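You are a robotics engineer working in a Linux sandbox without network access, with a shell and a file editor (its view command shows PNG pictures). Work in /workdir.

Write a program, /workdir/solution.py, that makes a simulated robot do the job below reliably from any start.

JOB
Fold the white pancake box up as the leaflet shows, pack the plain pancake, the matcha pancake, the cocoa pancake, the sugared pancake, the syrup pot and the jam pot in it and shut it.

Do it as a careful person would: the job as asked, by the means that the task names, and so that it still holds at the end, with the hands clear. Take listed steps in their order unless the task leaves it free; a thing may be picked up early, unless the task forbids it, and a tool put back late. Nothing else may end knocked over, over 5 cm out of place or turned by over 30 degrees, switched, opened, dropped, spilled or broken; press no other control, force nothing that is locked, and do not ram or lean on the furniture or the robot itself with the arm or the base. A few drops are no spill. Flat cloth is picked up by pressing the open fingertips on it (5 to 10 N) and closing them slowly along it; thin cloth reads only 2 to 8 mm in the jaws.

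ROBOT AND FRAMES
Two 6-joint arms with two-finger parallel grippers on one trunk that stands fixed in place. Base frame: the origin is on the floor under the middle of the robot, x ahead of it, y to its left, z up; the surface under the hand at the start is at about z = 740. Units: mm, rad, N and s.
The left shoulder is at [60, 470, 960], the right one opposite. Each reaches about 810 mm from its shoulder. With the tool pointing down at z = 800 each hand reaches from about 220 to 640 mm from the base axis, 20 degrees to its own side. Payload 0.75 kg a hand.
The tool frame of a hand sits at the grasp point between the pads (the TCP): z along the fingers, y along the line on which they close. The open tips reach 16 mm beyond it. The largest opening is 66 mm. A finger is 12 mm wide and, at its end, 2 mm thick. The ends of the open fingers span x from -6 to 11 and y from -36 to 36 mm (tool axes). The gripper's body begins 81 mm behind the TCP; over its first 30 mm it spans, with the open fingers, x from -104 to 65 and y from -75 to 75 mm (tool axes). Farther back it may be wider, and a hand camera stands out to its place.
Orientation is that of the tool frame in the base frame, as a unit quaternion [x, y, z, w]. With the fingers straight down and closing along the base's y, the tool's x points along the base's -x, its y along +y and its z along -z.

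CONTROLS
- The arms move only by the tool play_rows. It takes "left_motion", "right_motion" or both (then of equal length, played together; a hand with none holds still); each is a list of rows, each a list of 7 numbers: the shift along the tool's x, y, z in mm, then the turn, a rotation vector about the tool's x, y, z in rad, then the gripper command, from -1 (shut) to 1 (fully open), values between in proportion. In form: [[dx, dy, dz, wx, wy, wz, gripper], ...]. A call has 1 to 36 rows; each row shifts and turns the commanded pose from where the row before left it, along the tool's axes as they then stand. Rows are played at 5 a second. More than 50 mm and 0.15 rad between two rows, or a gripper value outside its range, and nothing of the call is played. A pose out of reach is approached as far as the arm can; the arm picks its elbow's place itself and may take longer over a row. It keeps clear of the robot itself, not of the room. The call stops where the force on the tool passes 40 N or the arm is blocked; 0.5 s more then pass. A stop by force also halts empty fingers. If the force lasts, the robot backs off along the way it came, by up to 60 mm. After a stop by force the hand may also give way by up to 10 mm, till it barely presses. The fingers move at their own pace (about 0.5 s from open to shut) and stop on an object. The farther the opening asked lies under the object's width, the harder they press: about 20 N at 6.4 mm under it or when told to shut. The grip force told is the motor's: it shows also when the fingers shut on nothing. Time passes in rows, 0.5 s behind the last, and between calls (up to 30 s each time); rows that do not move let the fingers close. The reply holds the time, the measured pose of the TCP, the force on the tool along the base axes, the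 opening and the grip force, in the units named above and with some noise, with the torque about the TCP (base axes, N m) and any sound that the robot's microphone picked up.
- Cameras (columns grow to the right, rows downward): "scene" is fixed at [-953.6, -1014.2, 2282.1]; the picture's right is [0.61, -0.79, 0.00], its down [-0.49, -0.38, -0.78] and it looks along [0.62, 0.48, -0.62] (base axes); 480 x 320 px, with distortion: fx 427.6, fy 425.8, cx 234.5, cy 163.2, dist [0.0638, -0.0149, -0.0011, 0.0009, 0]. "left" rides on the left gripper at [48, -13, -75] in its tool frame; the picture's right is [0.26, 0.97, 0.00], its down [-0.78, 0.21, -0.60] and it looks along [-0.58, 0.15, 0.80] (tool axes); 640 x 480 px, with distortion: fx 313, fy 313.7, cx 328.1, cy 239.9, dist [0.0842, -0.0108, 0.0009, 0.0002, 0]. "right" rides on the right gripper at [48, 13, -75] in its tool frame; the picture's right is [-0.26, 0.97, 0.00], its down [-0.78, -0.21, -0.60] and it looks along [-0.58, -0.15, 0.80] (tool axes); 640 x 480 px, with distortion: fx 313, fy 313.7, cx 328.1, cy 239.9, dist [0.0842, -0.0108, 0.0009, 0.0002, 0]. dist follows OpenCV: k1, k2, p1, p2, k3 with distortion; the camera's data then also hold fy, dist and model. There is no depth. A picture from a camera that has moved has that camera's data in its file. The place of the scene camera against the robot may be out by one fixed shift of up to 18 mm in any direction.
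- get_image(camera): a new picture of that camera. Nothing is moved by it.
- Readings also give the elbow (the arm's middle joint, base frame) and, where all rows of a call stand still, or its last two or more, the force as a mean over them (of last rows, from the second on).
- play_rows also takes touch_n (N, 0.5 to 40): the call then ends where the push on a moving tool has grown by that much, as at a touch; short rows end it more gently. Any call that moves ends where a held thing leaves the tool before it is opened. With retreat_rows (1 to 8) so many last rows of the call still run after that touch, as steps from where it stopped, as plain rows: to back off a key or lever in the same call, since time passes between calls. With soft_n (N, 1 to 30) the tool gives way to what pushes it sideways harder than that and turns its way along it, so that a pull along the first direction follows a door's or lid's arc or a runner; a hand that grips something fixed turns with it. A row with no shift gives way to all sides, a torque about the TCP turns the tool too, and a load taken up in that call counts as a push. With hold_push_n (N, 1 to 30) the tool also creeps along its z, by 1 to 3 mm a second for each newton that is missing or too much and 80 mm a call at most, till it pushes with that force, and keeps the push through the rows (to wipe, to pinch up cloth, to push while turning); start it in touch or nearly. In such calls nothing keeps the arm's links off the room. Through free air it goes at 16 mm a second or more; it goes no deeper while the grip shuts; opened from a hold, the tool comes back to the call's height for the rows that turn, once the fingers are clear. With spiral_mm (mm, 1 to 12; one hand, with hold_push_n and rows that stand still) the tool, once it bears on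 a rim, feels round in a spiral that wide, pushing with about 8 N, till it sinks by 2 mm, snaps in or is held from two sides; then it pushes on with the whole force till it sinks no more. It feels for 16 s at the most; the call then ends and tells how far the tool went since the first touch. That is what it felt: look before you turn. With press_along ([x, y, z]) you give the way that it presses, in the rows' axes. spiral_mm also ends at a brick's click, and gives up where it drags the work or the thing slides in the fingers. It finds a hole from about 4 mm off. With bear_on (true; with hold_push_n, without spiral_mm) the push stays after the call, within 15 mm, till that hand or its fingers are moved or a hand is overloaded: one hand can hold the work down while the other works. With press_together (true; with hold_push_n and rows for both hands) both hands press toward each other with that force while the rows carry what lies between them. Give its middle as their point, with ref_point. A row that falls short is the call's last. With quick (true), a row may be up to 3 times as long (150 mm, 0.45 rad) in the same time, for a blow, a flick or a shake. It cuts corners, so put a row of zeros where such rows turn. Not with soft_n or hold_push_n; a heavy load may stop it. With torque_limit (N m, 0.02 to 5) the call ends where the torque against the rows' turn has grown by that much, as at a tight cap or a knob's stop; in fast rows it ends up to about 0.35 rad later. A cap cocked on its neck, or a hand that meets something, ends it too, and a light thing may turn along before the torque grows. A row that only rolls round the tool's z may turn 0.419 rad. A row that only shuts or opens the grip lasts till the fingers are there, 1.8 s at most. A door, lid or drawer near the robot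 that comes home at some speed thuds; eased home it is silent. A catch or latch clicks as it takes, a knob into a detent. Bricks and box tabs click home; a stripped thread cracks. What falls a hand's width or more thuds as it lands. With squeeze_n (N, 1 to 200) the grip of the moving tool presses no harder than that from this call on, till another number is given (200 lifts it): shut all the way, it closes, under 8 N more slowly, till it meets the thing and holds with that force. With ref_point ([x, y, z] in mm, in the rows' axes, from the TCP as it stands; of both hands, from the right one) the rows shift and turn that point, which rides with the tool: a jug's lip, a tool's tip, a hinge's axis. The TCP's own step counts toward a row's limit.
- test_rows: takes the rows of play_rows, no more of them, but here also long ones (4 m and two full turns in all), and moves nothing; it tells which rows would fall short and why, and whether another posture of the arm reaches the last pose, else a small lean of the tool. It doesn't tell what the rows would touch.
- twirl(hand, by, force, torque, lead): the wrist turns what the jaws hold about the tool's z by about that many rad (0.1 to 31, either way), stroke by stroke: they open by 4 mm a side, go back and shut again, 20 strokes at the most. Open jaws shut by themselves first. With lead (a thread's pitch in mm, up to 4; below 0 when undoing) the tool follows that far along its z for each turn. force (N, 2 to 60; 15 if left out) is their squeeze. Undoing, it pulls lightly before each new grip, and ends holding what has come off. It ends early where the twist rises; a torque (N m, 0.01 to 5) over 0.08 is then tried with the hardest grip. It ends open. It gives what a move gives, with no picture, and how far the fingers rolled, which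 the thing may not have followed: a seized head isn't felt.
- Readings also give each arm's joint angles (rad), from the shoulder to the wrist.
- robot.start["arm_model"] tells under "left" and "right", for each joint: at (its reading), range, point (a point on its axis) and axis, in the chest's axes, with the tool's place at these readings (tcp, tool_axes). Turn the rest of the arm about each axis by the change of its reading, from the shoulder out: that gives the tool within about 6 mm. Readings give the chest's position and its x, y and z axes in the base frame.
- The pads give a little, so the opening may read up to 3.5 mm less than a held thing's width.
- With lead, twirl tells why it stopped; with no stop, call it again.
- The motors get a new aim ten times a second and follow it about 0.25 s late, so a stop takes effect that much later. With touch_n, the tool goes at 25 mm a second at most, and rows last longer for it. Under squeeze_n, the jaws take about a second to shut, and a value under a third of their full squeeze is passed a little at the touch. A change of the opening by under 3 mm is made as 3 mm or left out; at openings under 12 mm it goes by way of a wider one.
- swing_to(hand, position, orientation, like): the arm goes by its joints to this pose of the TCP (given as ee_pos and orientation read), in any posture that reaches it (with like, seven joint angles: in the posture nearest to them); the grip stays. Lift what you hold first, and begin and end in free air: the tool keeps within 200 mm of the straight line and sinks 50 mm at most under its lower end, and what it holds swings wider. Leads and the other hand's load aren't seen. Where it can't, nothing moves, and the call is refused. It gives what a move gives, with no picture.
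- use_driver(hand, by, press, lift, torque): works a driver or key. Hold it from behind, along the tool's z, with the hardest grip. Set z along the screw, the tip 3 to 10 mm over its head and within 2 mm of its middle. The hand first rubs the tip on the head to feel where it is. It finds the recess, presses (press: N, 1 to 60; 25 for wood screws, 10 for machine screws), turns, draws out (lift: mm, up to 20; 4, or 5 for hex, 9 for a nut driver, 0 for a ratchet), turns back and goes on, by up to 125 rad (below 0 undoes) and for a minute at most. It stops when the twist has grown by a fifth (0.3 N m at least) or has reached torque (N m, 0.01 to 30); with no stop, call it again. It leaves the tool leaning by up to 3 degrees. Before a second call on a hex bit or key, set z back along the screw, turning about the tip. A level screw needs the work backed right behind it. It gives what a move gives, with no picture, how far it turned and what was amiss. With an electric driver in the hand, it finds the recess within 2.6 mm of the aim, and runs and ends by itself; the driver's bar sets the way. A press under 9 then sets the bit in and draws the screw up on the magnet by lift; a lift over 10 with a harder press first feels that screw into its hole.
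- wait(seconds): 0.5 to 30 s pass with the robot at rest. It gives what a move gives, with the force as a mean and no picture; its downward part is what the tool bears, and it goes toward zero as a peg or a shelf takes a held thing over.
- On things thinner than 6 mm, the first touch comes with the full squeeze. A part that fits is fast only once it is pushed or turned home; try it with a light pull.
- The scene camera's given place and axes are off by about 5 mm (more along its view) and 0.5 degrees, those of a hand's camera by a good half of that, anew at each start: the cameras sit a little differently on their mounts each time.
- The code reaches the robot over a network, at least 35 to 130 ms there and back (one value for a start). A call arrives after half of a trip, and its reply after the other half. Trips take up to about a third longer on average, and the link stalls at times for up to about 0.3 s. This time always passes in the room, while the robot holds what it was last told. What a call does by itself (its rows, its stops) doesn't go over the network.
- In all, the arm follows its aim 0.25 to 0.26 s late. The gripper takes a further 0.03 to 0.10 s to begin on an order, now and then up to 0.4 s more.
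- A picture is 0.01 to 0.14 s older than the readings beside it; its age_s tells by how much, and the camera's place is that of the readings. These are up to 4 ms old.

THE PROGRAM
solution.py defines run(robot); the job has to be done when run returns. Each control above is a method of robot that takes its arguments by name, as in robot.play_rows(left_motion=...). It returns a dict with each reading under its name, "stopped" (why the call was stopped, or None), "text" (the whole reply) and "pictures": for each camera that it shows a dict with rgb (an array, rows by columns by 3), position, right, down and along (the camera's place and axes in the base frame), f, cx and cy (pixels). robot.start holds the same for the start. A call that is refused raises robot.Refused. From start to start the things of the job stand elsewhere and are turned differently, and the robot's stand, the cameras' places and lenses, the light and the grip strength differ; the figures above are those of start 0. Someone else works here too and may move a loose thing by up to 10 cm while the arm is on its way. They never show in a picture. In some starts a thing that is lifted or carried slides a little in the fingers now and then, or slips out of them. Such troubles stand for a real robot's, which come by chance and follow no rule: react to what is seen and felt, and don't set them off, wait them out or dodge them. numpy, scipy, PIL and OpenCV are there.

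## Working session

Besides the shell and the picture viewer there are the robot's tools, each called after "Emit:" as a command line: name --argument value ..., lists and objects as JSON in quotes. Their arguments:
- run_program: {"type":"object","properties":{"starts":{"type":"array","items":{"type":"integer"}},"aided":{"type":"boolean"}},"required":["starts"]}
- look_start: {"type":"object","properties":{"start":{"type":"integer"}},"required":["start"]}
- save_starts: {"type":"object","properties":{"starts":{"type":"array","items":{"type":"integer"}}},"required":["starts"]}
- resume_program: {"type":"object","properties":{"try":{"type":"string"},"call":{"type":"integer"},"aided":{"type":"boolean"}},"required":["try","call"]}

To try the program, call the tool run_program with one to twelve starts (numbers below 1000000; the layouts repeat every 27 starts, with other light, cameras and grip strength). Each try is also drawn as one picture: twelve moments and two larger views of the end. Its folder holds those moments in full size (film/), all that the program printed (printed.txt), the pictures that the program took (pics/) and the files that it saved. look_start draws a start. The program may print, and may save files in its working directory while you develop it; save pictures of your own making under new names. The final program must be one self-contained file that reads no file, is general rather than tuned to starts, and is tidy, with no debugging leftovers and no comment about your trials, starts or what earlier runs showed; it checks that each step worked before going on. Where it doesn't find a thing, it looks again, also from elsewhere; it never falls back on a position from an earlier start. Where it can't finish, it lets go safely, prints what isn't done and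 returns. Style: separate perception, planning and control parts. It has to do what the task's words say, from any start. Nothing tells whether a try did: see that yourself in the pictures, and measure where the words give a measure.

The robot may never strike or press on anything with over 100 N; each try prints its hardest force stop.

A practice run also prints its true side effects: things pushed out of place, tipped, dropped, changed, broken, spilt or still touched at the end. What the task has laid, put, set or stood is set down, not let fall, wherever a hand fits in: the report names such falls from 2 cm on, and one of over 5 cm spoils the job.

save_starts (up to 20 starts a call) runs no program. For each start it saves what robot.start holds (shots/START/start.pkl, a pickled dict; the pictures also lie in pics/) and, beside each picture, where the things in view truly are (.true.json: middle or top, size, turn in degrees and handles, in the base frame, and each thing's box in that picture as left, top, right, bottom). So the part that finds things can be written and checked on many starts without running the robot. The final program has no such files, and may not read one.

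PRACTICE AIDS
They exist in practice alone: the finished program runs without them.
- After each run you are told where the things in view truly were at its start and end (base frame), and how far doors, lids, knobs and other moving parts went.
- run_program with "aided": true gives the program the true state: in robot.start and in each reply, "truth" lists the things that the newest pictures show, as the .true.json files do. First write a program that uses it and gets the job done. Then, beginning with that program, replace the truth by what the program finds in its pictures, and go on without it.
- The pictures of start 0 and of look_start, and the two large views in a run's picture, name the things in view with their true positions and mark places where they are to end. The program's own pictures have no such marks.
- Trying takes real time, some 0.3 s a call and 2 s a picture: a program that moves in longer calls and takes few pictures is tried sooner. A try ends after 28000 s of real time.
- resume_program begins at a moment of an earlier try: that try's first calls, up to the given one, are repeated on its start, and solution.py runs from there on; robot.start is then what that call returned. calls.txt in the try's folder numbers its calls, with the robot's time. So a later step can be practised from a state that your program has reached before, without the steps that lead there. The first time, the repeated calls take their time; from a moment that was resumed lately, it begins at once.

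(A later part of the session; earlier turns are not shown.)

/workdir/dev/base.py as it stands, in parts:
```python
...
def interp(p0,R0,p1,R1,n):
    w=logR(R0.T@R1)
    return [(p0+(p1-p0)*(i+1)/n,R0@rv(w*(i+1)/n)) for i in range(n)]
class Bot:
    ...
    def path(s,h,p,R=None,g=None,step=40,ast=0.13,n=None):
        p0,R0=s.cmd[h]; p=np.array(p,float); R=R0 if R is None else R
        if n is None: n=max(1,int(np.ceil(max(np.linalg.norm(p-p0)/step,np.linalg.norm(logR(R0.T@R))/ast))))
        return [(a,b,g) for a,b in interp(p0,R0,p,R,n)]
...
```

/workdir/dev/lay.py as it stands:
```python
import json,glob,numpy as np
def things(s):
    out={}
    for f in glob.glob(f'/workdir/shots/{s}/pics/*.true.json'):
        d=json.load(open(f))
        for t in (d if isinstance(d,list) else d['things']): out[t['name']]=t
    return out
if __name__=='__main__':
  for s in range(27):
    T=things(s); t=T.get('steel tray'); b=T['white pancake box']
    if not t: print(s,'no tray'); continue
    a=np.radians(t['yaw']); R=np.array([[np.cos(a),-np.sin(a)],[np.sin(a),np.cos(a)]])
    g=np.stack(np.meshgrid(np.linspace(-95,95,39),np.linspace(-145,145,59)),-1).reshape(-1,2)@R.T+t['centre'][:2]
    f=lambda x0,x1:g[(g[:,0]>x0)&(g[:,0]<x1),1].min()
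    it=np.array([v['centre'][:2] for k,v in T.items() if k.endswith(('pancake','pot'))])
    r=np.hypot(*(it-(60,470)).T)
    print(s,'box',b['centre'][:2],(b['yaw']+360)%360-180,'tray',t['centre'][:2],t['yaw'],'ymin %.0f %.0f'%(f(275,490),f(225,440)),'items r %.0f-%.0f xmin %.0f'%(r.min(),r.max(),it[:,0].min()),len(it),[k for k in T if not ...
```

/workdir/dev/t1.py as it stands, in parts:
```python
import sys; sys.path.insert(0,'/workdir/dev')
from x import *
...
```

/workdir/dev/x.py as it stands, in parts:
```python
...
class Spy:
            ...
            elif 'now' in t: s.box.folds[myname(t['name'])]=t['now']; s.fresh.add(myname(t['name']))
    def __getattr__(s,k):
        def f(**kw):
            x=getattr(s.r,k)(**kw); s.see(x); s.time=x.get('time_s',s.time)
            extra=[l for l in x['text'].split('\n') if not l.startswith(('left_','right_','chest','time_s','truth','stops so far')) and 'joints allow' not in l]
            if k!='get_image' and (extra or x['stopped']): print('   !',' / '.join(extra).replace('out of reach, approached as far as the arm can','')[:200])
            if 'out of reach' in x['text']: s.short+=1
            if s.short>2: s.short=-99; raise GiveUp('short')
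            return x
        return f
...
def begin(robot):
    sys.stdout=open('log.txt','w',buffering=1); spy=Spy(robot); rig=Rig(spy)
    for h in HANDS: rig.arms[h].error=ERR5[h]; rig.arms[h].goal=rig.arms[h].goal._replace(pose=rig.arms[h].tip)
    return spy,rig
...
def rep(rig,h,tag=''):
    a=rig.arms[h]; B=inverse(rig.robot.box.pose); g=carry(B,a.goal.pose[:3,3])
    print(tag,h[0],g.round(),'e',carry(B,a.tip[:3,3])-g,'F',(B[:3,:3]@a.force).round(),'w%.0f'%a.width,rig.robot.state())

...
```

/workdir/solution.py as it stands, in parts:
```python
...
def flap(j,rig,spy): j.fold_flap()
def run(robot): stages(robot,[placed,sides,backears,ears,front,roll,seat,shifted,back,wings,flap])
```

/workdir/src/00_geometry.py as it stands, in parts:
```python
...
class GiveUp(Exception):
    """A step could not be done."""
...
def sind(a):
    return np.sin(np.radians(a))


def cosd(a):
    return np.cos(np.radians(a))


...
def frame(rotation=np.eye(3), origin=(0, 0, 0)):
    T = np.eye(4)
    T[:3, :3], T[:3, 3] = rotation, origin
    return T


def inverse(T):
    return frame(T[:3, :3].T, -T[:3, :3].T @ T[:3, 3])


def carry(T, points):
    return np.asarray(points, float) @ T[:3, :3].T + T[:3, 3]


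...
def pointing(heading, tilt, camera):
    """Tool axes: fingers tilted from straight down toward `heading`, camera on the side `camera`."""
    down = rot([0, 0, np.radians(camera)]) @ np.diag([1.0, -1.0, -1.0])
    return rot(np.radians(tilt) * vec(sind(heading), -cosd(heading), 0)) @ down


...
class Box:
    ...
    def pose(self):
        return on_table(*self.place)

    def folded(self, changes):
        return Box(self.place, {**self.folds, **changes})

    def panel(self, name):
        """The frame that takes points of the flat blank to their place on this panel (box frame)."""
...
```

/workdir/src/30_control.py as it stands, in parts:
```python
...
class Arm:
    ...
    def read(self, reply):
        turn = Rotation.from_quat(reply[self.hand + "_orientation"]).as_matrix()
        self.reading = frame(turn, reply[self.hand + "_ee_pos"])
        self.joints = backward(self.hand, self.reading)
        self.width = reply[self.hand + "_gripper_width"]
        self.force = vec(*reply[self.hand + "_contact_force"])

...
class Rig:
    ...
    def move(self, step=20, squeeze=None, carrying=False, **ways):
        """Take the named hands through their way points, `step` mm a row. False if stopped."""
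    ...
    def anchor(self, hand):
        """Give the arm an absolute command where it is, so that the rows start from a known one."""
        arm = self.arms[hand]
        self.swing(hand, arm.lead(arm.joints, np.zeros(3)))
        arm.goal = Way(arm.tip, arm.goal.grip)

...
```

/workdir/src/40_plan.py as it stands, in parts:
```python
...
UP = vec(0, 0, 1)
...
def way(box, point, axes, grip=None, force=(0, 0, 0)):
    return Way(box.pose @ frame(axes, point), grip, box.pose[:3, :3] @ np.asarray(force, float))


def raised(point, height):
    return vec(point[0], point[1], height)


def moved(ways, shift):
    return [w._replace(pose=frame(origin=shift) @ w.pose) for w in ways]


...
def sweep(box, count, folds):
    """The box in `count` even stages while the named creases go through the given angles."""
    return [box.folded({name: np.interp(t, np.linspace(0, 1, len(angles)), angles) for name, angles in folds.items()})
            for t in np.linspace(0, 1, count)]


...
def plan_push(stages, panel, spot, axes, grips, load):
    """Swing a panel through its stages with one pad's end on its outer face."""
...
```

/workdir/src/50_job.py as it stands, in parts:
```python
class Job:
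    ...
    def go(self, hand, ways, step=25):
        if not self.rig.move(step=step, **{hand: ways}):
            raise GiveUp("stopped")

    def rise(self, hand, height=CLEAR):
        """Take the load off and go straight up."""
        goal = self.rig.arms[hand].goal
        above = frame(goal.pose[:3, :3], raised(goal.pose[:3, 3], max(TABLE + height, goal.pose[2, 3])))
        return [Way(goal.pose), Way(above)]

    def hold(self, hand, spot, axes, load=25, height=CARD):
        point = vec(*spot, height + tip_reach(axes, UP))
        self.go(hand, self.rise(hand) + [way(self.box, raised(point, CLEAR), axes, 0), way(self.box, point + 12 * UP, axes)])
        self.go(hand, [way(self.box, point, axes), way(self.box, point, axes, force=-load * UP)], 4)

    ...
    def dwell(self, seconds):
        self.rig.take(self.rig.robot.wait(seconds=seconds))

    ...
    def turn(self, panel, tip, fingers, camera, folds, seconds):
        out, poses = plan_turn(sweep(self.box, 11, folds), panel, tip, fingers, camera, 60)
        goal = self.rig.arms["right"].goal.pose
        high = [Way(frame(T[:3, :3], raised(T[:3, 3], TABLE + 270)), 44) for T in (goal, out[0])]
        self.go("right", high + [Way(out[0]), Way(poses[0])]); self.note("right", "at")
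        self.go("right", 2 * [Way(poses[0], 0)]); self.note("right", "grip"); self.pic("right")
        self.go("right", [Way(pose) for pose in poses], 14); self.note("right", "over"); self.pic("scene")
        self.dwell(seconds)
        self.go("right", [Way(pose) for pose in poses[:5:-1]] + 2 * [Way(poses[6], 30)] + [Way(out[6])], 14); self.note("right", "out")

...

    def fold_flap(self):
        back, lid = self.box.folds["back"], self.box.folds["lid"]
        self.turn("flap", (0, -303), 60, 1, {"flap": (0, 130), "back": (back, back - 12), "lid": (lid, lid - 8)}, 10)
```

View /tmp/a.png

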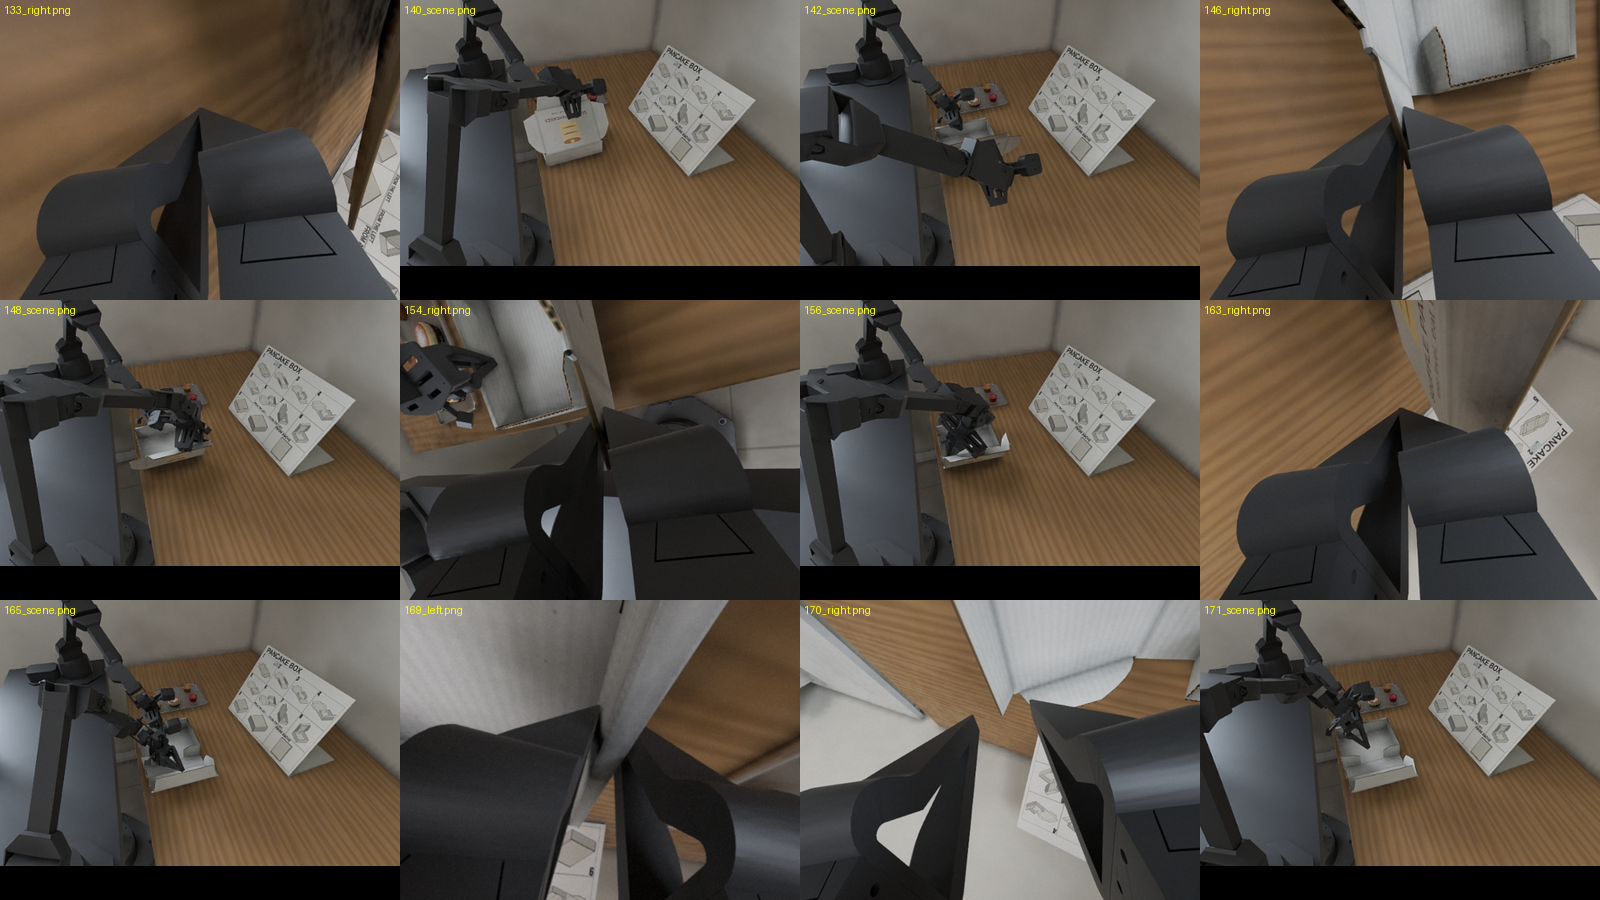

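```bash
cd /workdir; python3 - <<'P'
s=open('dev/x.py').read()
s=s.replace("    def __getattr__(s,k):\n        def f","""        if 'lid' in s.fresh and 'back' not in s.fresh:
            t=s.things['white pancake box lid']; d=carry(inverse(s.box.pose),t['centre'])-carry(inverse(s.box.pose),t['pivot'])
            s.box.folds['back']=np.degrees(np.arctan2(d[2],-d[1]))%360-s.box.folds['lid']; s.box.folds['back']=(s.box.folds['back']+90)%360-90; s.fresh.add('back')
    def __getattr__(s,k):
        def f""")
open('dev/x.py','w').write(s)
s=open('src/50_job.py').read()
s=s.replace("TABLE + 270)), 44)","TABLE + 270)), 64)")
s=s.replace('''    def fold_flap(self):
''','''    def pinch_flap(self):
        self.pic("scene"); self.note("right", "before")
        box = self.box.folded({})
        lid = box.pose @ box.panel("lid")
        at = lambda v, grip, tilt=90: Way(lid @ frame(pointing(90, tilt, 180), (0, v, grip / 2 - 4 * (grip > 10))), grip)
        first = at(-340, 50)
        goal = self.rig.arms["right"].goal.pose
        self.go("right", [Way(frame(T[:3, :3], raised(T[:3, 3], TABLE + 270)), 50) for T in (goal, first.pose)] + [first])
        self.go("right", [Way(at(-320, 30).pose, 50), Way(at(-283, 30).pose, 44)], 8); self.note("right", "touch"); self.pic("right")
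        self.go("right", [at(-275, 26), at(-255, 26)], 5); self.note("right", "in"); self.pic("right")
        self.go("right", [at(-255, 16), at(-255, 7), Way(at(-255, 7).pose, 0)], 5); self.note("right", "pinched"); self.pic("right")
        self.dwell(25)
        self.go("right", [at(-255, 26), at(-290, 26), at(-330, 40)], 8); self.pic("scene"); self.note("right", "out")

    def shut(self):
        axes = pointing(0, 22, 180)
        self.go("left", 2 * [way(self.box, (0, 78, 26), axes, 40)] + [way(self.box, (0, 78, CLEAR), axes)])
        self.hold("left", (-30, 78), pointing(-90, 50, 180), 12, 56); self.note("left", "hold")
        box = self.box.folded({})
        stages = sweep(box, 13, {"back": (20, 90, 90, 90, 90), "lid": (box.folds["lid"], 30, 50, 70, 90)})
        ways = []
        for stage, tilt in zip(stages, np.interp(range(13), (3, 12), (55, 35))):
            ways += plan_push([stage], "lid", (0, -265), pointing(90, tilt, 180), 0, 0)
        self.go("right", [way(box, (0, -300, 200), pointing(90, 55, 180), 0)] + ways[:4]); self.note("right", "up")
        for a, b in ((4, 7), (7, 10), (10, 11), (11, 12), (12, 13)):
            self.go("right", ways[a:b], 8); self.note("right", "c%d" % b); self.pic("left")
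        self.go("right", [ways[-1]._replace(force=-10 * UP)]); self.note("right", "press")
        self.go("right", self.rise("right", 200), 10); self.pic("scene"); self.note("right", "free")

    def fold_flap(self):
        self.pic("scene"); self.note("right", "before")
''')
open('src/50_job.py','w').write(s)
s=open('solution.py').read()
s=s.replace("wings,flap]","wings,flap,pinch,shut]").replace("def run(","def pinch(j,rig,spy): j.pinch_flap()\ndef shut(j,rig,spy):\n    if spy.box.folds['flap']<85: raise GiveUp('flap')\n    j.shut()\ndef run(")
open('solution.py','w').write(s)
P
```

```text
(no output)
```

Emit:
resume_program --try "045_start5" --call 120 --aided true

```text
start 5: the program ran to its end; ended at 560 s after 42 calls; force stops 0; side effects: pancake box roll is still touched; picture: runs/046_start5/film.png
truly, at the start (base frame, mm): white pancake box middle [424.0, -85.0, 741.0], turned -174.0 degrees; plain pancake middle [354.0, 323.0, 756.0], turned 93.0 degrees; white pancake box inside top [424.0, -87.0, 743.0], turned -174.0 degrees; matcha pancake middle [358.0, 237.0, 756.0], turned 173.0 degrees; cocoa pancake middle [444.0, 327.0, 756.0], turned -107.0 degrees; sugared pancake middle [448.0, 242.0, 756.0], turned -27.0 degrees; syrup pot middle [533.0, 332.0, 756.0], turned -87.0 degrees; jam pot middle [538.0, 246.0, 756.0], turned -87.0 degrees; steel tray middle [448.0, 285.0, 746.0], turned -87.0 degrees; white pancake box right front ear middle [286.0, 8.0, 741.0], turned to -0.0 degrees (shut 90.0, open 0.0); white pancake box right side middle [297.0, -99.0, 741.0], turned to 0.0 degrees (shut 90.0, open 0.0); white pancake box front wall middle [413.0, 22.0, 741.0], turned to -0.0 degrees (shut 90.0, open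 0.0); white pancake box wall top middle [410.0, 52.0, 741.0], turned to -0.0 degrees (shut 90.0, open 0.0); white pancake box inner wall middle [407.0, 81.0, 741.0], turned to -0.0 degrees (shut 90.0, open 0.0); white pancake box right back ear middle [308.0, -206.0, 741.0], turned to 0.0 degrees (shut 90.0, open 0.0); white pancake box back wall middle [436.0, -193.0, 741.0], turned to -0.0 degrees (shut 90.0, open 0.0)
truly, at the end (base frame, mm): white pancake box middle [360.0, -18.0, 742.0], turned -179.0 degrees; white pancake box inside top [360.0, -19.0, 743.0], turned -179.0 degrees; matcha pancake middle [358.0, 237.0, 756.0], turned 173.0 degrees; cocoa pancake middle [444.0, 327.0, 756.0], turned -107.0 degrees; sugared pancake middle [448.0, 242.0, 756.0], turned -27.0 degrees; syrup pot middle [533.0, 332.0, 756.0], turned -87.0 degrees; jam pot middle [538.0, 246.0, 756.0], turned -87.0 degrees; white pancake box wall top middle [358.0, 61.0, 795.0], turned to 88.9 degrees (shut 90.0, open 0.0); white pancake box front wall middle [358.0, 64.0, 768.0], turned to 89.5 degrees (shut 90.0, open 0.0); white pancake box inner wall middle [358.0, 57.0, 769.0], turned to 90.3 degrees (shut 90.0, open 0.0); white pancake box lid flap middle [361.0, -78.0, 922.0], turned to 103.3 degrees (shut 90.0, open 0.0); white pancake box right side middle [258.0, -19.0, 768.0], turned to 89.3 degrees (shut 90.0, open 0.0); white pancake box left side middle [462.0, -16.0, 768.0], turned to 89.3 degrees (shut 90.0, open 0.0); white pancake box lid middle [361.0, -115.0, 858.0], turned to 51.4 degrees (shut 90.0, open 0.0); white pancake box left lid wing middle [459.0, -93.0, 856.0], turned to 86.2 degrees (shut 90.0, open 0.0); white pancake box right lid wing middle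 [263.0, -96.0, 856.0], turned to 86.1 degrees (shut 90.0, open 0.0)
truly, parts that move: white pancake box right front ear turns from 90 (shut) to 0 (open) degrees: -0 at the start, -0 to -0 on the way, -0 at the end; white pancake box right side turns from 90 (shut) to 0 (open) degrees: 0 at the start, 0 to 89.3 on the way, 89.3 at the end; white pancake box front wall turns from 90 (shut) to 0 (open) degrees: -0 at the start, -0 to 90.3 on the way, 89.5 at the end; white pancake box wall top turns from 90 (shut) to 0 (open) degrees: -0 at the start, -0 to 89.9 on the way, 88.9 at the end; white pancake box inner wall turns from 90 (shut) to 0 (open) degrees: -0 at the start, -0 to 91.3 on the way, 90.3 at the end; white pancake box right back ear turns from 90 (shut) to 0 (open) degrees: 0 at the start, 0 to 87.7 on the way, 87.6 at the end; white pancake box back wall turns from 90 (shut) to 0 (open) degrees: -0 at the start, -1.3 to 25.9 on the way, 25.9 at the end; white pancake box lid turns from 90 (shut) to 0 (open) degrees: -0.3 at the start, -0.5 to 89.9 on the way, 51.4 at the end
```

```bash
cd /workdir; Q=1 dev/lg 4 400 16
```

```text
/workdir/runs/046_start5
before r [-96 -148 205] e [0.2 0.8 -2.1] F [1 -0 -1] w30 [361 -17 2] back 41 lid 22 nw 86 
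at r [0 -197 187] e [1.8 2.3 2.3] F [0 -0 1] w64 [361 -17 2] back 41 lid 22 nw 86 fw 86
grip r [0 -197 187] e [2.9 1.7 2.5] F [0 0 1] w2 [361 -17 2] back 42 lid 22 nw 86 fw 86
over r [5 -223 134] e [-0.3 1.5 -0.5] F [-0 0 0] w2 [360 -18 1] back 26 lid 18 flap 128 nw 86 fw 86
out r [-26 -178 203] e [-1 0.6 -1.4] F [2 1 0] w30 [360 -18 1] back 32 lid 19 flap 76 nw 86 fw 86
CKPT flap 481.5 call 129
before r [-26 -178 203] e [-1 0.5 -1.4] F [1 1 -1] w30 [360 -18 1] back 32 lid 19 flap 76 nw 86 fw 86
touch r [0 -212 152] e [-0.8 0.9 0.3] F [-0 -1 1] w44 [360 -18 1] back 32 lid 20 flap 101 nw 86 fw 86
in r [-0 -196 128] e [0.9 -1.1 1.1] F [2 -2 2] w26 [360 -18 1] back 22 lid 30 flap 140 nw 86 fw 86
pinched r [0 -200 125] e [0.4 -2.1 -0.1] F [1 -1 0] w6 [360 -18 1] back 26 lid 27 flap 172 nw 86 fw 86
out r [0 -237 191] e [0.3 0.5 -0.6] F [2 1 0] w40 [360 -18 1] back 31 lid 19 flap 104 fw 86
CKPT pinch 529.5 call 141
hold l [-30 78 58] e [0.3 0.5 -0.5] F [3 -3 9] w0 [360 -18 1] back 31 lid 19 flap 104 fw 86
up r [0 -18 170] e [-0.9 0.7 1.4] F [1 -1 0] w0 [360 -18 1] back 87 lid 33 flap 104 nw 86 fw 86
c7 r [0 17 141] e [1.5 1.1 -0.1] F [2 1 1] w0 [360 -18 1] back 91 lid 49 flap 104 nw 87 fw 87
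c10 r [0 41 102] e [0.6 -0.8 0.8] F [1 0 0] w0 [360 -18 1] back 91 lid 69 flap 104 nw 88 fw 88
c11 r [0 45 87] e [0.6 -0.7 0.6] F [-2 -3 1] w0 [360 -18 1] back 91 lid 75 flap 104 nw 88 fw 88
c12 r [-0 48 72] e [0.9 1.1 1.1] F [-0 1 0] w0 [360 -18 1] back 91 lid 82 flap 103 nw 88 fw 88
c13 r [-0 49 57] e [-0.4 0.6 0.2] F [-3 -3 1] w0 [360 -18 1] back 91 lid 89 flap 103 nw 88 fw 88
press r [-0 49 57] e [-1.6 -0.9 -1.3] F [-0 -0 4] w0 [360 -18 1] back 91 lid 90 flap 103 nw 88 fw 88
free r [-0 49 200] e [0.2 -0.5 -1.4] F [0 1 -0] w0 [360 -18 1] back 51 lid 51 flap 103 fw 86
CKPT shut 560.0 call 159
```

```bash
cd /workdir; tail -14 runs/046_start5/calls.txt | cut -c1-150; python3 - <<'P'
import sys; sys.path.insert(0,'dev')
from lay import things
import numpy as np
seen=set()
for s in range(27):
    T=things(s); b=T['white pancake box']; a=np.radians(b['yaw']+180); R=np.array([[np.cos(a),-np.sin(a)],[np.sin(a),np.cos(a)]])
    for k,t in T.items():
        if k not in seen and k.startswith('white'):
            seen.add(k); print(k,{x:y for x,y in t.items() if x not in('name','box','centre','pivot','axis','handles','moves','now')},[((np.array(h[:2])-b['centre'][:2])@R).round() for h in t.get('handles',[])])
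P
```

```text
149 548.5 s get_image
150 549.9 s play_rows
151 550.0 s get_image
152 551.4 s play_rows
153 551.5 s get_image
154 552.9 s play_rows
155 553.0 s get_image
156 554.4 s play_rows
157 558.9 s play_rows
158 559.0 s get_image
159 560.0 s wait
160 560.1 s get_image
161 560.2 s get_image
162 560.4 s get_image
white pancake box {'size': [203.0, 163.0, 3.0], 'yaw': -163.0, 'tilt': 0, 'foot_top_z': [740.0, 743.0]} []
white pancake box inside {'top': [356.0, -40.0, 743.0], 'size': [176.0, 126.0], 'yaw': -163.0} []
white pancake box front wall {'shut_open': [90.0, 0.0]} []
white pancake box right side {'shut_open': [90.0, 0.0]} []
white pancake box wall top {'shut_open': [90.0, 0.0]} []
white pancake box inner wall {'shut_open': [90.0, 0.0]} [array([ -1., 186.])]
white pancake box back wall {'shut_open': [90.0, 0.0]} []
white pancake box right back ear {'shut_open': [90.0, 0.0]} [array([-124., -131.])]
white pancake box left front ear {'shut_open': [90.0, 0.0]} [array([117., 130.])]
white pancake box right front ear {'shut_open': [90.0, 0.0]} [array([-125.,  130.])]
white pancake box left side {'shut_open': [90.0, 0.0]} []
```

View /tmp/a.png

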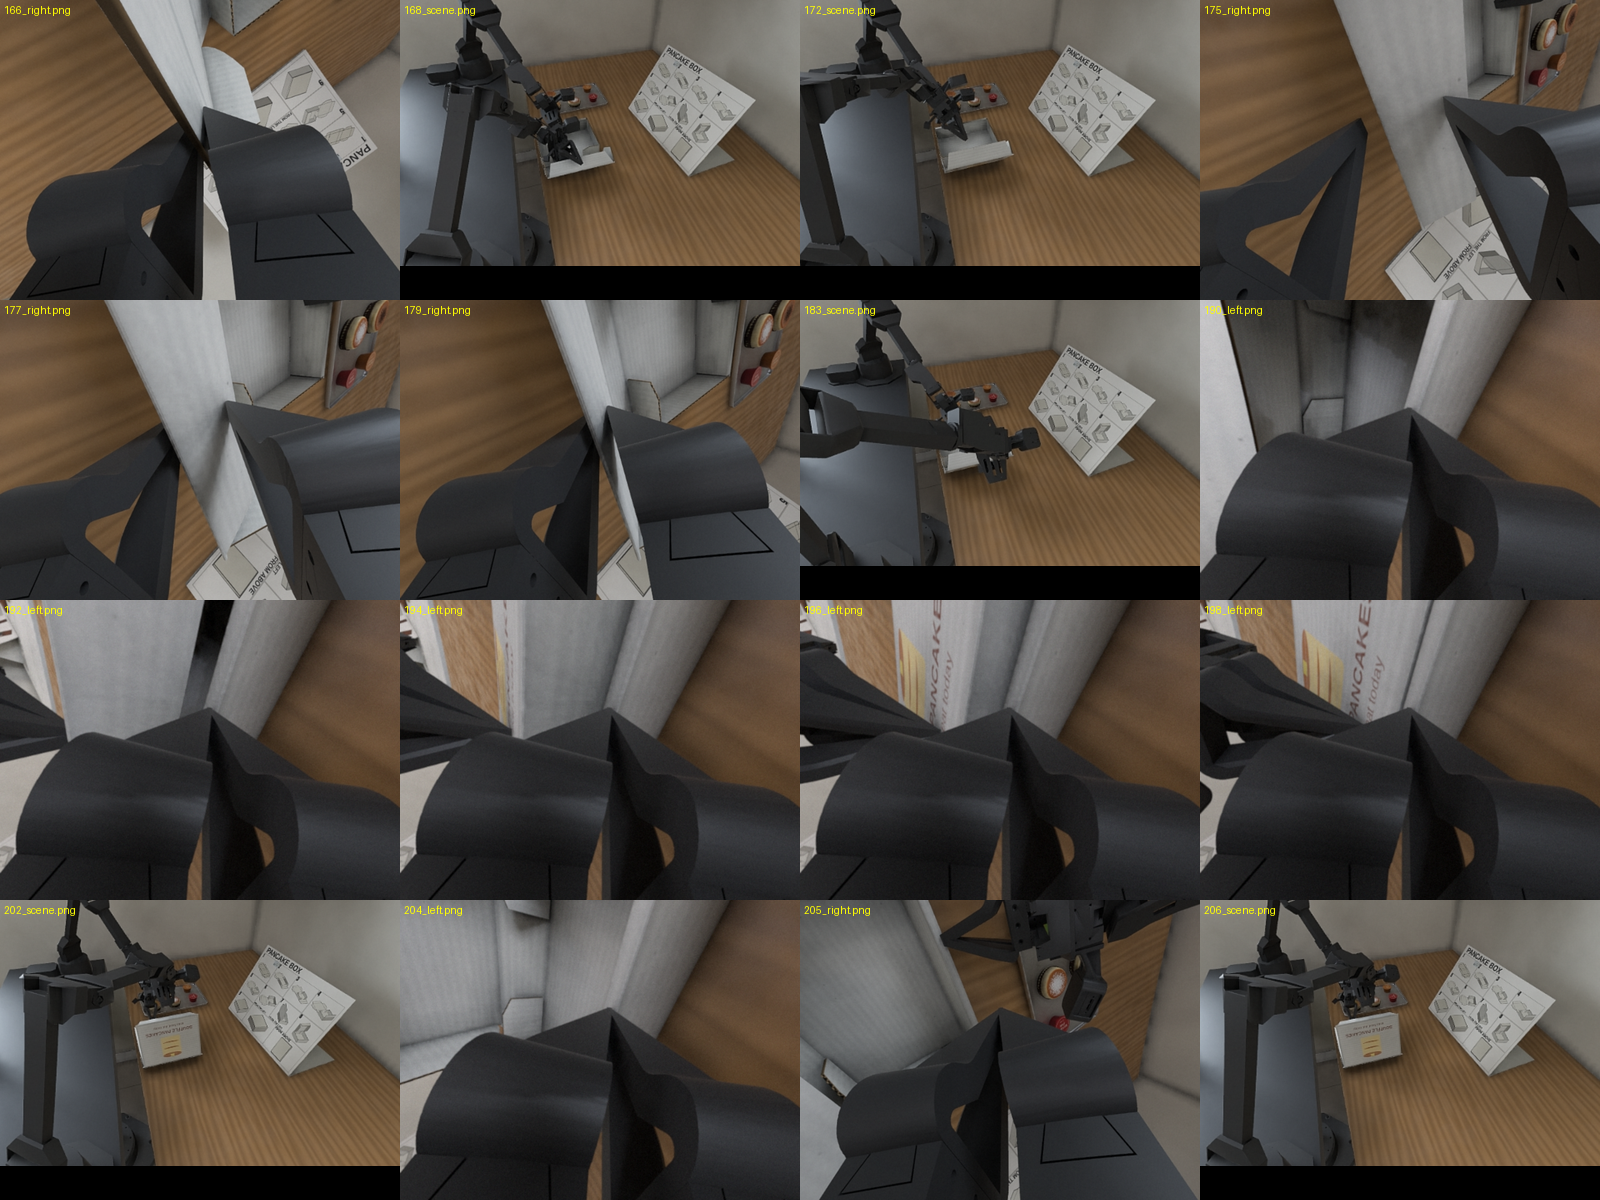

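```bash
cd /workdir; cp solution.py dev/stub_main.py; cat > solution.py <<'P'
import sys; sys.path.insert(0,'/workdir/dev')
from x import *
def run(robot):
    spy,rig=begin(robot); j=Job(rig,spy.box); n=lambda t:rep(rig,'right',t)
    for h in HANDS: rig.anchor(h)
    g=rig.arms['right'].goal
    for f in (12,20,30):
        rig.move(right=[g._replace(force=vec(0,f*.3,-f))]); n('f%d'%f)
    spy.get_image(camera='scene')
    for k in ('lid','lid flap','left lid wing'):
        t=spy.things['white pancake box '+k]; print(k,t['now'],[carry(inverse(spy.box.pose),h) for h in t.get('handles',[])])
    j.dwell(30); j.dwell(30)
    for z in (0,4,10,20,40,80):
        rig.move(step=4,right=moved([g],UP*z)); n('z%d'%z)
P
```

```text
(no output)
```

Emit:
resume_program --try "046_start5" --call 155 --aided true

```text
start 5: the program ran to its end; ended at 632 s after 14 calls; force stops 0; side effects: none; picture: runs/047_start5/film.png
truly, at the start (base frame, mm): white pancake box middle [424.0, -85.0, 741.0], turned -174.0 degrees; plain pancake middle [354.0, 323.0, 756.0], turned 93.0 degrees; white pancake box inside top [424.0, -87.0, 743.0], turned -174.0 degrees; matcha pancake middle [358.0, 237.0, 756.0], turned 173.0 degrees; cocoa pancake middle [444.0, 327.0, 756.0], turned -107.0 degrees; sugared pancake middle [448.0, 242.0, 756.0], turned -27.0 degrees; syrup pot middle [533.0, 332.0, 756.0], turned -87.0 degrees; jam pot middle [538.0, 246.0, 756.0], turned -87.0 degrees; steel tray middle [448.0, 285.0, 746.0], turned -87.0 degrees; white pancake box right front ear middle [286.0, 8.0, 741.0], turned to -0.0 degrees (shut 90.0, open 0.0); white pancake box right side middle [297.0, -99.0, 741.0], turned to 0.0 degrees (shut 90.0, open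 0.0); white pancake box front wall middle [413.0, 22.0, 741.0], turned to -0.0 degrees (shut 90.0, open 0.0); white pancake box wall top middle [410.0, 52.0, 741.0], turned to -0.0 degrees (shut 90.0, open 0.0); white pancake box inner wall middle [407.0, 81.0, 741.0], turned to -0.0 degrees (shut 90.0, open 0.0); white pancake box right back ear middle [308.0, -206.0, 741.0], turned to 0.0 degrees (shut 90.0, open 0.0); white pancake box back wall middle [436.0, -193.0, 741.0], turned to -0.0 degrees (shut 90.0, open 0.0)
truly, at the end (base frame, mm): plain pancake middle [354.0, 323.0, 756.0], turned 93.0 degrees; matcha pancake middle [358.0, 237.0, 756.0], turned 173.0 degrees; cocoa pancake middle [444.0, 327.0, 756.0], turned -107.0 degrees; sugared pancake middle [448.0, 242.0, 756.0], turned -27.0 degrees; syrup pot middle [533.0, 332.0, 756.0], turned -87.0 degrees; jam pot middle [538.0, 246.0, 756.0], turned -87.0 degrees; white pancake box wall top middle [354.0, 61.0, 795.0], turned to 88.9 degrees (shut 90.0, open 0.0); white pancake box front wall middle [353.0, 64.0, 768.0], turned to 89.5 degrees (shut 90.0, open 0.0); white pancake box lid flap middle [354.0, 39.0, 837.0], turned to 103.2 degrees (shut 90.0, open 0.0); white pancake box lid middle [356.0, -35.0, 827.0], turned to 70.0 degrees (shut 90.0, open 0.0); white pancake box right lid wing middle [257.0, -25.0, 810.0], turned to 87.7 degrees (shut 90.0, open 0.0); white pancake box right side middle [253.0, -20.0, 768.0], turned to 89.6 degrees (shut 90.0, open 0.0); white pancake box back wall middle [357.0, -102.0, 768.0], turned to 84.9 degrees (shut 90.0, open 0.0); steel tray middle [448.0, 285.0, 746.0], turned -87.0 degrees; leaflet middle [789.0, -56.0, 873.0], turned -84.0 degrees
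truly, parts that move: white pancake box right front ear turns from 90 (shut) to 0 (open) degrees: -0 at the start, -0 to 89.6 on the way, 89.6 at the end; white pancake box right side turns from 90 (shut) to 0 (open) degrees: 0 at the start, 0 to 89.6 on the way, 89.6 at the end; white pancake box front wall turns from 90 (shut) to 0 (open) degrees: -0 at the start, -0 to 90 on the way, 89.5 at the end; white pancake box wall top turns from 90 (shut) to 0 (open) degrees: -0 at the start, -0 to 89.8 on the way, 88.9 at the end; white pancake box inner wall turns from 90 (shut) to 0 (open) degrees: -0 at the start, -0 to 90.7 on the way, 90.3 at the end; white pancake box right back ear turns from 90 (shut) to 0 (open) degrees: 0 at the start, 0 to 0 on the way, 0 at the end; white pancake box back wall turns from 90 (shut) to 0 (open) degrees: -0 at the start, -0 to 84.9 on the way, 84.9 at the end; white pancake box right lid wing turns from 90 (shut) to 0 (open) degrees: 86.1 at the start, 86 to 88.1 on the way, 87.7 at the end
```

```bash
cd /workdir; Q=1 dev/lg 4 400 16
```

```text
/workdir/runs/047_start5
f12 r [3 50 58] e [-5.7 -0.5 -2.8] F [2 2 3] w0 [357 -18 1] back 91 lid 90 flap 103 nw 88 fw 88
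f20 r [6 51 58] e [-8.8 -0.9 -7.8] F [4 -0 12] w0 [354 -19 1] back 90 lid 92 flap 103 nw 88 fw 88
f30 r [6 51 58] e [-8.8 -0.9 -7.9] F [3 -5 20] w0 [354 -19 1] back 90 lid 92 flap 103 nw 88 fw 88
lid 92.5 []
lid flap 103.3 [array([0.1, 61 , 11])]
left lid wing 88.1 [array([98.2, 10.3, 13])]
z0 r [5 50 58] e [-3.3 -1.5 -6.3] F [-3 -2 0] w0 [355 -18 1] back 91 lid 92 flap 103 nw 88 fw 88
z4 r [5 50 62] e [-1.3 -0 -2.1] F [3 3 0] w0 [355 -18 1] back 89 lid 90 flap 103 nw 88 fw 88
z10 r [5 50 68] e [-0.7 -0.4 -1.9] F [1 1 0] w0 [355 -18 1] back 87 lid 89 flap 103 nw 88 fw 88
z20 r [5 50 78] e [0.6 1.2 -1.3] F [3 2 0] w0 [355 -18 1] back 86 lid 85 flap 103 nw 88 fw 88
z40 r [5 50 98] e [1.9 0.5 -1.5] F [-1 -1 -1] w0 [355 -18 1] back 86 lid 78 flap 103 nw 88 fw 88
z80 r [5 50 138] e [0.3 -0.1 -1.4] F [1 1 -1] w0 [355 -18 1] back 84 lid 70 flap 103 nw 88 fw 88
```

```bash
cd /workdir; cat >> src/40_plan.py <<'P'


def straddle(box, rear, front, lean=0):
    """The ends of the two pads at two points, one behind the other."""
    _, dv, dz = front - rear
    axes = pointing(90, np.degrees(np.arctan2(dz, dv)), 180) @ rot([0, -np.radians(lean), 0])
    return way(box, (rear + front) / 2 - axes[:, 2] * 4.9 * sind(lean), axes, np.hypot(dv, dz))


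def outside(box, panel, v, u=0):
    return carry(box.panel(panel), (u, v, 0))


def plan_lid_over(box):
    """The upper finger swings back wall and lid up, sliding down the lid till the lower one backs the wall."""
    ways = []
    stages = sweep(box, 13, {"back": (15, 60, 90, 90), "lid": (15, 22, 28, 55)})
    for i, stage in enumerate(stages):
        front = outside(stage, "lid", np.interp(i, (2, 8), (-265, -188)))
        tilt = np.interp(i, (8, 12), (62, 46))
        ways.append(straddle(box, front - 64 * vec(0, cosd(tilt), sind(tilt)), front))
    return ways


def plan_tuck(box):
    """One finger bends the flap in behind the front wall, the other one pushes the lid down."""
    bend, lower = [], []
    for stage in sweep(box, 7, {"back": (90, 90), "lid": (52, 60), "flap": (20, 106)}):
        front = outside(stage, "flap", -312)
        bend.append(straddle(box, front - vec(0, 50, 0), front, 10))
    for stage in sweep(box, 5, {"back": (90, 90), "lid": (63, 79), "flap": (106, 106)}):
        lower.append(straddle(box, outside(stage, "lid", -240), outside(stage, "flap", -312), 10))
    for stage in sweep(box, 4, {"back": (90, 90), "lid": (80, 91)}):
        lower.append(straddle(box, outside(stage, "lid", -240), vec(0, 84, 60), 10))
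    return bend, lower
P
python3 - <<'P'
s=open('src/50_job.py').read()
a=s.index('    def pinch_flap'); b=s.index('    def fold_flap(')
open('dev/old_pinch.txt','w').write(s[a:b])
s=s[:a]+'''    def shut(self):
        box = self.box.folded({})
        over = plan_lid_over(box)
        goal = self.rig.arms["right"].goal.pose
        behind = moved(over[:1], box.pose[:3, :3] @ (0, -60, 0))[0]
        self.go("right", [Way(frame(T[:3, :3], raised(T[:3, 3], TABLE + 270)), 64) for T in (goal, behind.pose)] + [behind] + over[:9]); self.note("right", "up")
        axes = pointing(0, 22, 180)
        self.go("left", 2 * [way(box, (0, 78, 26), axes, 40)] + [way(box, (0, 78, 70), axes)])
        self.hold("left", (-30, 78), pointing(-90, 50, 180), 15, 56); self.note("left", "hold")
        self.go("right", over[9:], 8); self.note("right", "over")
        bend, lower = plan_tuck(box)
        self.go("left", [way(box, (0, 110, 80), pointing(-90, 40, 180)), way(box, (0, 110, 180), pointing(-90, 20, 180)), moved(bend, 25 * UP)[0], bend[0]]); self.note("left", "above"); self.pic("left")
        self.go("left", bend, 6); self.note("left", "bent"); self.pic("left", "right")
        self.go("left", lower[:5], 6); self.note("left", "in"); self.pic("left")
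        self.go("left", lower[5:] + [lower[-1]._replace(force=-12 * UP)], 6); self.note("left", "down"); self.pic("left")
        self.dwell(20)
        self.go("left", self.rise("left", 120), 10); self.note("left", "free")
        self.go("right", moved(over[-1:], box.pose[:3, :3] @ (0, -60, 20)), 10); self.pic("scene"); self.note("right", "free")
        self.dwell(30); self.pic("scene"); self.note("right", "later")

'''+s[b:]
s=s.replace('{"flap": (0, 130), "back": (back, back - 12), "lid": (lid, lid - 8)}, 10)','{"flap": (0, 108), "back": (back, back - 5)}, 0.5)')
s=s.replace("poses[:5:-1]] + 2 * [Way(poses[6], 30)] + [Way(out[6])]","poses[:5:-1]] + 2 * [Way(poses[6], 40)] + [Way(out[6])]")
open('src/50_job.py','w').write(s)
s=open('dev/stub_main.py').read()
s=s.replace("flap,pinch,shut]","flap,shut]").replace("def pinch(j,rig,spy): j.pinch_flap()\n","").replace("['flap']<85","['flap']<35")
open('solution.py','w').write(s)
P
```

```text
(no output)
```

Emit:
resume_program --try "045_start5" --call 120 --aided true

```text
start 5: the program ran to its end; ended at 568 s after 34 calls; force stops 0; side effects: none; picture: runs/048_start5/film.png
truly, at the start (base frame, mm): white pancake box middle [424.0, -85.0, 741.0], turned -174.0 degrees; plain pancake middle [354.0, 323.0, 756.0], turned 93.0 degrees; white pancake box inside top [424.0, -87.0, 743.0], turned -174.0 degrees; matcha pancake middle [358.0, 237.0, 756.0], turned 173.0 degrees; cocoa pancake middle [444.0, 327.0, 756.0], turned -107.0 degrees; sugared pancake middle [448.0, 242.0, 756.0], turned -27.0 degrees; syrup pot middle [533.0, 332.0, 756.0], turned -87.0 degrees; jam pot middle [538.0, 246.0, 756.0], turned -87.0 degrees; steel tray middle [448.0, 285.0, 746.0], turned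 -87.0 degrees; white pancake box right front ear middle [286.0, 8.0, 741.0], turned to -0.0 degrees (shut 90.0, open 0.0); white pancake box right side middle [297.0, -99.0, 741.0], turned to 0.0 degrees (shut 90.0, open 0.0); white pancake box front wall middle [413.0, 22.0, 741.0], turned to -0.0 degrees (shut 90.0, open 0.0); white pancake box wall top middle [410.0, 52.0, 741.0], turned to -0.0 degrees (shut 90.0, open 0.0); white pancake box inner wall middle [407.0, 81.0, 741.0], turned to -0.0 degrees (shut 90.0, open 0.0); white pancake box right back ear middle [308.0, -206.0, 741.0], turned to 0.0 degrees (shut 90.0, open 0.0); white pancake box back wall middle [436.0, -193.0, 741.0], turned to -0.0 degrees (shut 90.0, open 0.0)
truly, at the end (base frame, mm): white pancake box middle [354.0, 81.0, 741.0], turned -177.0 degrees; plain pancake middle [354.0, 323.0, 756.0], turned 93.0 degrees; white pancake box inside top [354.0, 79.0, 743.0], turned -177.0 degrees; matcha pancake middle [358.0, 237.0, 756.0], turned 173.0 degrees; cocoa pancake middle [444.0, 327.0, 756.0], turned -107.0 degrees; sugared pancake middle [448.0, 242.0, 756.0], turned -27.0 degrees; syrup pot middle [533.0, 332.0, 756.0], turned -87.0 degrees; jam pot middle [538.0, 246.0, 756.0], turned -87.0 degrees; white pancake box lid middle [362.0, -64.0, 852.0], turned to 22.7 degrees (shut 90.0, open 0.0); white pancake box left lid wing middle [459.0, -41.0, 862.0], turned to 86.1 degrees (shut 90.0, open 0.0); white pancake box lid flap middle [362.0, -76.0, 939.0], turned to 65.5 degrees (shut 90.0, open 0.0); white pancake box back wall middle [359.0, -19.0, 761.0], turned to 46.4 degrees (shut 90.0, open 0.0); white pancake box left back ear middle [431.0, 6.0, 768.0], turned to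 88.9 degrees (shut 90.0, open 0.0); white pancake box wall top middle [350.0, 160.0, 795.0], turned to 88.9 degrees (shut 90.0, open 0.0); white pancake box left side middle [456.0, 86.0, 768.0], turned to 89.2 degrees (shut 90.0, open 0.0); white pancake box inner wall middle [350.0, 156.0, 769.0], turned to 90.3 degrees (shut 90.0, open 0.0)
truly, parts that move: white pancake box right front ear turns from 90 (shut) to 0 (open) degrees: -0 at the start, -0 to 89.6 on the way, 89.6 at the end; white pancake box right side turns from 90 (shut) to 0 (open) degrees: 0 at the start, 0 to 89.2 on the way, 89.2 at the end; white pancake box front wall turns from 90 (shut) to 0 (open) degrees: -0 at the start, -0 to 90 on the way, 89.5 at the end; white pancake box wall top turns from 90 (shut) to 0 (open) degrees: -0 at the start, -0 to 89.8 on the way, 88.9 at the end; white pancake box inner wall turns from 90 (shut) to 0 (open) degrees: -0 at the start, -0 to 90.7 on the way, 90.3 at the end; white pancake box right back ear turns from 90 (shut) to 0 (open) degrees: 0 at the start, 0 to 89.3 on the way, 87.4 at the end; white pancake box back wall turns from 90 (shut) to 0 (open) degrees: -0 at the start, -0 to 85.8 on the way, 46.4 at the end; white pancake box right lid wing turns from 90 (shut) to 0 (open) degrees: 86.1 at the start, 86 to 86.1 on the way, 86 at the end
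```

```bash
cd /workdir; Q=1 dev/lg 4 360 10
```

```text
/workdir/runs/048_start5
before r [-96 -148 205] e [0.2 0.8 -2.1] F [1 -0 -1] w30 [361 -17 2] back 41 lid 22 nw 86 
at r [0 -197 187] e [1.8 2.3 2.3] F [0 -0 1] w64 [361 -17 2] back 41 lid 22 nw 86 
grip r [0 -197 187] e [2.9 1.7 2.5] F [0 0 1] w2 [361 -17 2] back 42 lid 22 nw 86 
over r [4 -189 167] e [-0 0.7 -0.4] F [-1 -2 0] w2 [360 -17 1] back 35 lid 23 flap 107 nw 86 fw 86
out r [-26 -160 223] e [-1.1 0.3 -2.1] F [1 3 -0] w40 [360 -17 1] back 37 lid 22 flap 58 nw 86 
CKPT flap 472.1 call 129
up r [0 -73 74] e [1.3 -2.3 2.8] F [-0 -1 0] w64 [360 -17 1] back 86 lid 32 flap 58? nw 86 fw 86
hold l [-30 77 58] e [-1.5 1.6 -0.4] F [2 -1 13] w0 [359 39 1] tilt 1 back 59 lid 26 flap 58? nw 86 fw 86
over r [0 -117 63] e [0.2 -2.2 -1.6] F [3 -1 -2] w64 [359 39 1] back 72 lid 26 flap 58? nw 86 fw 86
above l [-0 -40 159] e [-0.4 -0.4 -0] F [0 1 -1] w49 [359 60 1] back 58 lid 25 flap 58 nw 86 fw 86
bent l [2 -64 109] e [1.3 -2.2 3.1] F [1 -2 1] w49 [354 80 3] back 46 lid 25 flap 94 nw 86 fw 86
in l [2 -52 69] e [0.2 -2.6 3.5] F [-1 1 2] w49 [354 80 3] back 46 lid 41 flap 118 nw 86 fw 86
down l [3 -44 58] e [-5.8 5.6 -14.9] F [2 -4 0] w60 [354 81 3] back 46 lid 23 flap 118? nw 86 fw 86
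free l [3 -44 120] e [0.9 0.5 -1.6] F [1 -3 0] w60 [354 81 3] back 47 lid 23 flap 66 nw 86 fw 86
free r [-3 -219 83] e [-1.5 -1.6 -1.1] F [0 1 -2] w64 [354 81 3] back 46 lid 23 flap 66 fw 86
later r [-3 -219 83] e [-0.6 -1.2 0.4] F [1 0 -2] w64 [354 81 3] back 46 lid 23 flap 66 fw 86
CKPT shut 567.4 call 151
```

```bash
cd /workdir; python3 - <<'P'
s=open('src/50_job.py').read()
l=[x for x in s.split('\n') if 'over[:9]' in x][0]+'\n'
s=s.replace(l,'').replace('        self.go("right", over[9:]',l+'        self.go("right", over[9:]')
open('src/50_job.py','w').write(s)
P
```

```text
(no output)
```

Emit:
resume_program --try "048_start5" --call 129 --aided true

```text
start 5: the program ran to its end; ended at 567 s after 25 calls; force stops 0; side effects: pancake box flap is still touched; picture: runs/049_start5/film.png
truly, at the start (base frame, mm): white pancake box middle [424.0, -85.0, 741.0], turned -174.0 degrees; plain pancake middle [354.0, 323.0, 756.0], turned 93.0 degrees; white pancake box inside top [424.0, -87.0, 743.0], turned -174.0 degrees; matcha pancake middle [358.0, 237.0, 756.0], turned 173.0 degrees; cocoa pancake middle [444.0, 327.0, 756.0], turned -107.0 degrees; sugared pancake middle [448.0, 242.0, 756.0], turned -27.0 degrees; syrup pot middle [533.0, 332.0, 756.0], turned -87.0 degrees; jam pot middle [538.0, 246.0, 756.0], turned -87.0 degrees; steel tray middle [448.0, 285.0, 746.0], turned -87.0 degrees; white pancake box right front ear middle [286.0, 8.0, 741.0], turned to -0.0 degrees (shut 90.0, open 0.0); white pancake box right side middle [297.0, -99.0, 741.0], turned to 0.0 degrees (shut 90.0, open 0.0); white pancake box front wall middle [413.0, 22.0, 741.0], turned to -0.0 degrees (shut 90.0, open 0.0); white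 pancake box wall top middle [410.0, 52.0, 741.0], turned to -0.0 degrees (shut 90.0, open 0.0); white pancake box inner wall middle [407.0, 81.0, 741.0], turned to -0.0 degrees (shut 90.0, open 0.0); white pancake box right back ear middle [308.0, -206.0, 741.0], turned to 0.0 degrees (shut 90.0, open 0.0); white pancake box back wall middle [436.0, -193.0, 741.0], turned to -0.0 degrees (shut 90.0, open 0.0)
truly, at the end (base frame, mm): white pancake box middle [360.0, -15.0, 742.0], turned -179.0 degrees; plain pancake middle [354.0, 323.0, 756.0], turned 93.0 degrees; matcha pancake middle [358.0, 237.0, 756.0], turned 173.0 degrees; cocoa pancake middle [444.0, 327.0, 756.0], turned -107.0 degrees; sugared pancake middle [448.0, 242.0, 756.0], turned -27.0 degrees; syrup pot middle [533.0, 332.0, 756.0], turned -87.0 degrees; jam pot middle [538.0, 246.0, 756.0], turned -87.0 degrees; white pancake box lid flap middle [358.0, 60.0, 859.0], turned to 23.7 degrees (shut 90.0, open 0.0); white pancake box lid middle [360.0, -31.0, 827.0], turned to 70.1 degrees (shut 90.0, open 0.0); white pancake box back wall middle [361.0, -98.0, 768.0], turned to 85.0 degrees (shut 90.0, open 0.0); white pancake box right lid wing middle [262.0, -21.0, 810.0], turned to 87.4 degrees (shut 90.0, open 0.0); white pancake box right side middle [258.0, -16.0, 768.0], turned to 89.2 degrees (shut 90.0, open 0.0); steel tray middle [448.0, 285.0, 746.0], turned -87.0 degrees; leaflet middle [789.0, -56.0, 873.0], turned -84.0 degrees
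truly, parts that move: white pancake box right front ear turns from 90 (shut) to 0 (open) degrees: -0 at the start, -0 to 89.6 on the way, 89.6 at the end; white pancake box right side turns from 90 (shut) to 0 (open) degrees: 0 at the start, 0 to 89.2 on the way, 89.2 at the end; white pancake box front wall turns from 90 (shut) to 0 (open) degrees: -0 at the start, -0 to 90 on the way, 89.5 at the end; white pancake box wall top turns from 90 (shut) to 0 (open) degrees: -0 at the start, -0 to 89.8 on the way, 89 at the end; white pancake box inner wall turns from 90 (shut) to 0 (open) degrees: -0 at the start, -0 to 90.7 on the way, 90.2 at the end; white pancake box right back ear turns from 90 (shut) to 0 (open) degrees: 0 at the start, 0 to 90.1 on the way, 89.5 at the end; white pancake box back wall turns from 90 (shut) to 0 (open) degrees: -0 at the start, -0 to 90.5 on the way, 85 at the end; white pancake box right lid wing turns from 90 (shut) to 0 (open) degrees: 86.1 at the start, 86 to 87.9 on the way, 87.4 at the end
```

```bash
cd /workdir; Q=1 dev/lg 4 360 10
```

```text
/workdir/runs/049_start5
hold l [-30 78 58] e [0.2 -0.5 -0.5] F [4 -4 12] w0 [360 -17 1] back 37 lid 22 flap 58 nw 86 
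up r [0 -73 74] e [0.4 1.1 2.2] F [-1 -2 1] w64 [360 -17 1] back 87 lid 33 flap 58? fw 86
over r [0 -61 63] e [0.6 -1.6 0.4] F [-0 -0 1] w64 [360 -17 1] back 90 lid 53 flap 58 
above l [-0 36 159] e [-0.3 -0.3 0.8] F [0 -2 0] w49 [360 -16 1] back 90 lid 52 flap 58 nw 87 fw 87
bent l [-1 35 109] e [2.5 1.2 2.4] F [-2 6 1] w50 [361 -19 1] back 89 lid 62 flap 92 fw 87
in l [-1 47 69] e [3.8 -0.3 9] F [-1 5 3] w50 [361 -19 1] back 88 lid 77 flap 95 nw 88 fw 88
down l [-0 55 58] e [1.6 -2.7 4.4] F [3 -1 11] w62 [360 -18 1] back 89 lid 90 flap 3 nw 88 fw 88
free l [-0 52 120] e [0.3 -0.1 -2.5] F [3 -4 1] w61 [360 -15 1] back 85 lid 71 flap 24 nw 88 fw 88
free r [-0 -123 83] e [-1.4 -1.6 -1.1] F [-0 0 -2] w64 [360 -15 1] back 85 lid 71 flap 24 nw 88 fw 88
later r [-0 -123 83] e [-0.6 -1 0.3] F [1 -1 -1] w64 [360 -15 1] back 85 lid 70 flap 24 nw 87 fw 87
CKPT shut 566.7 call 151
```

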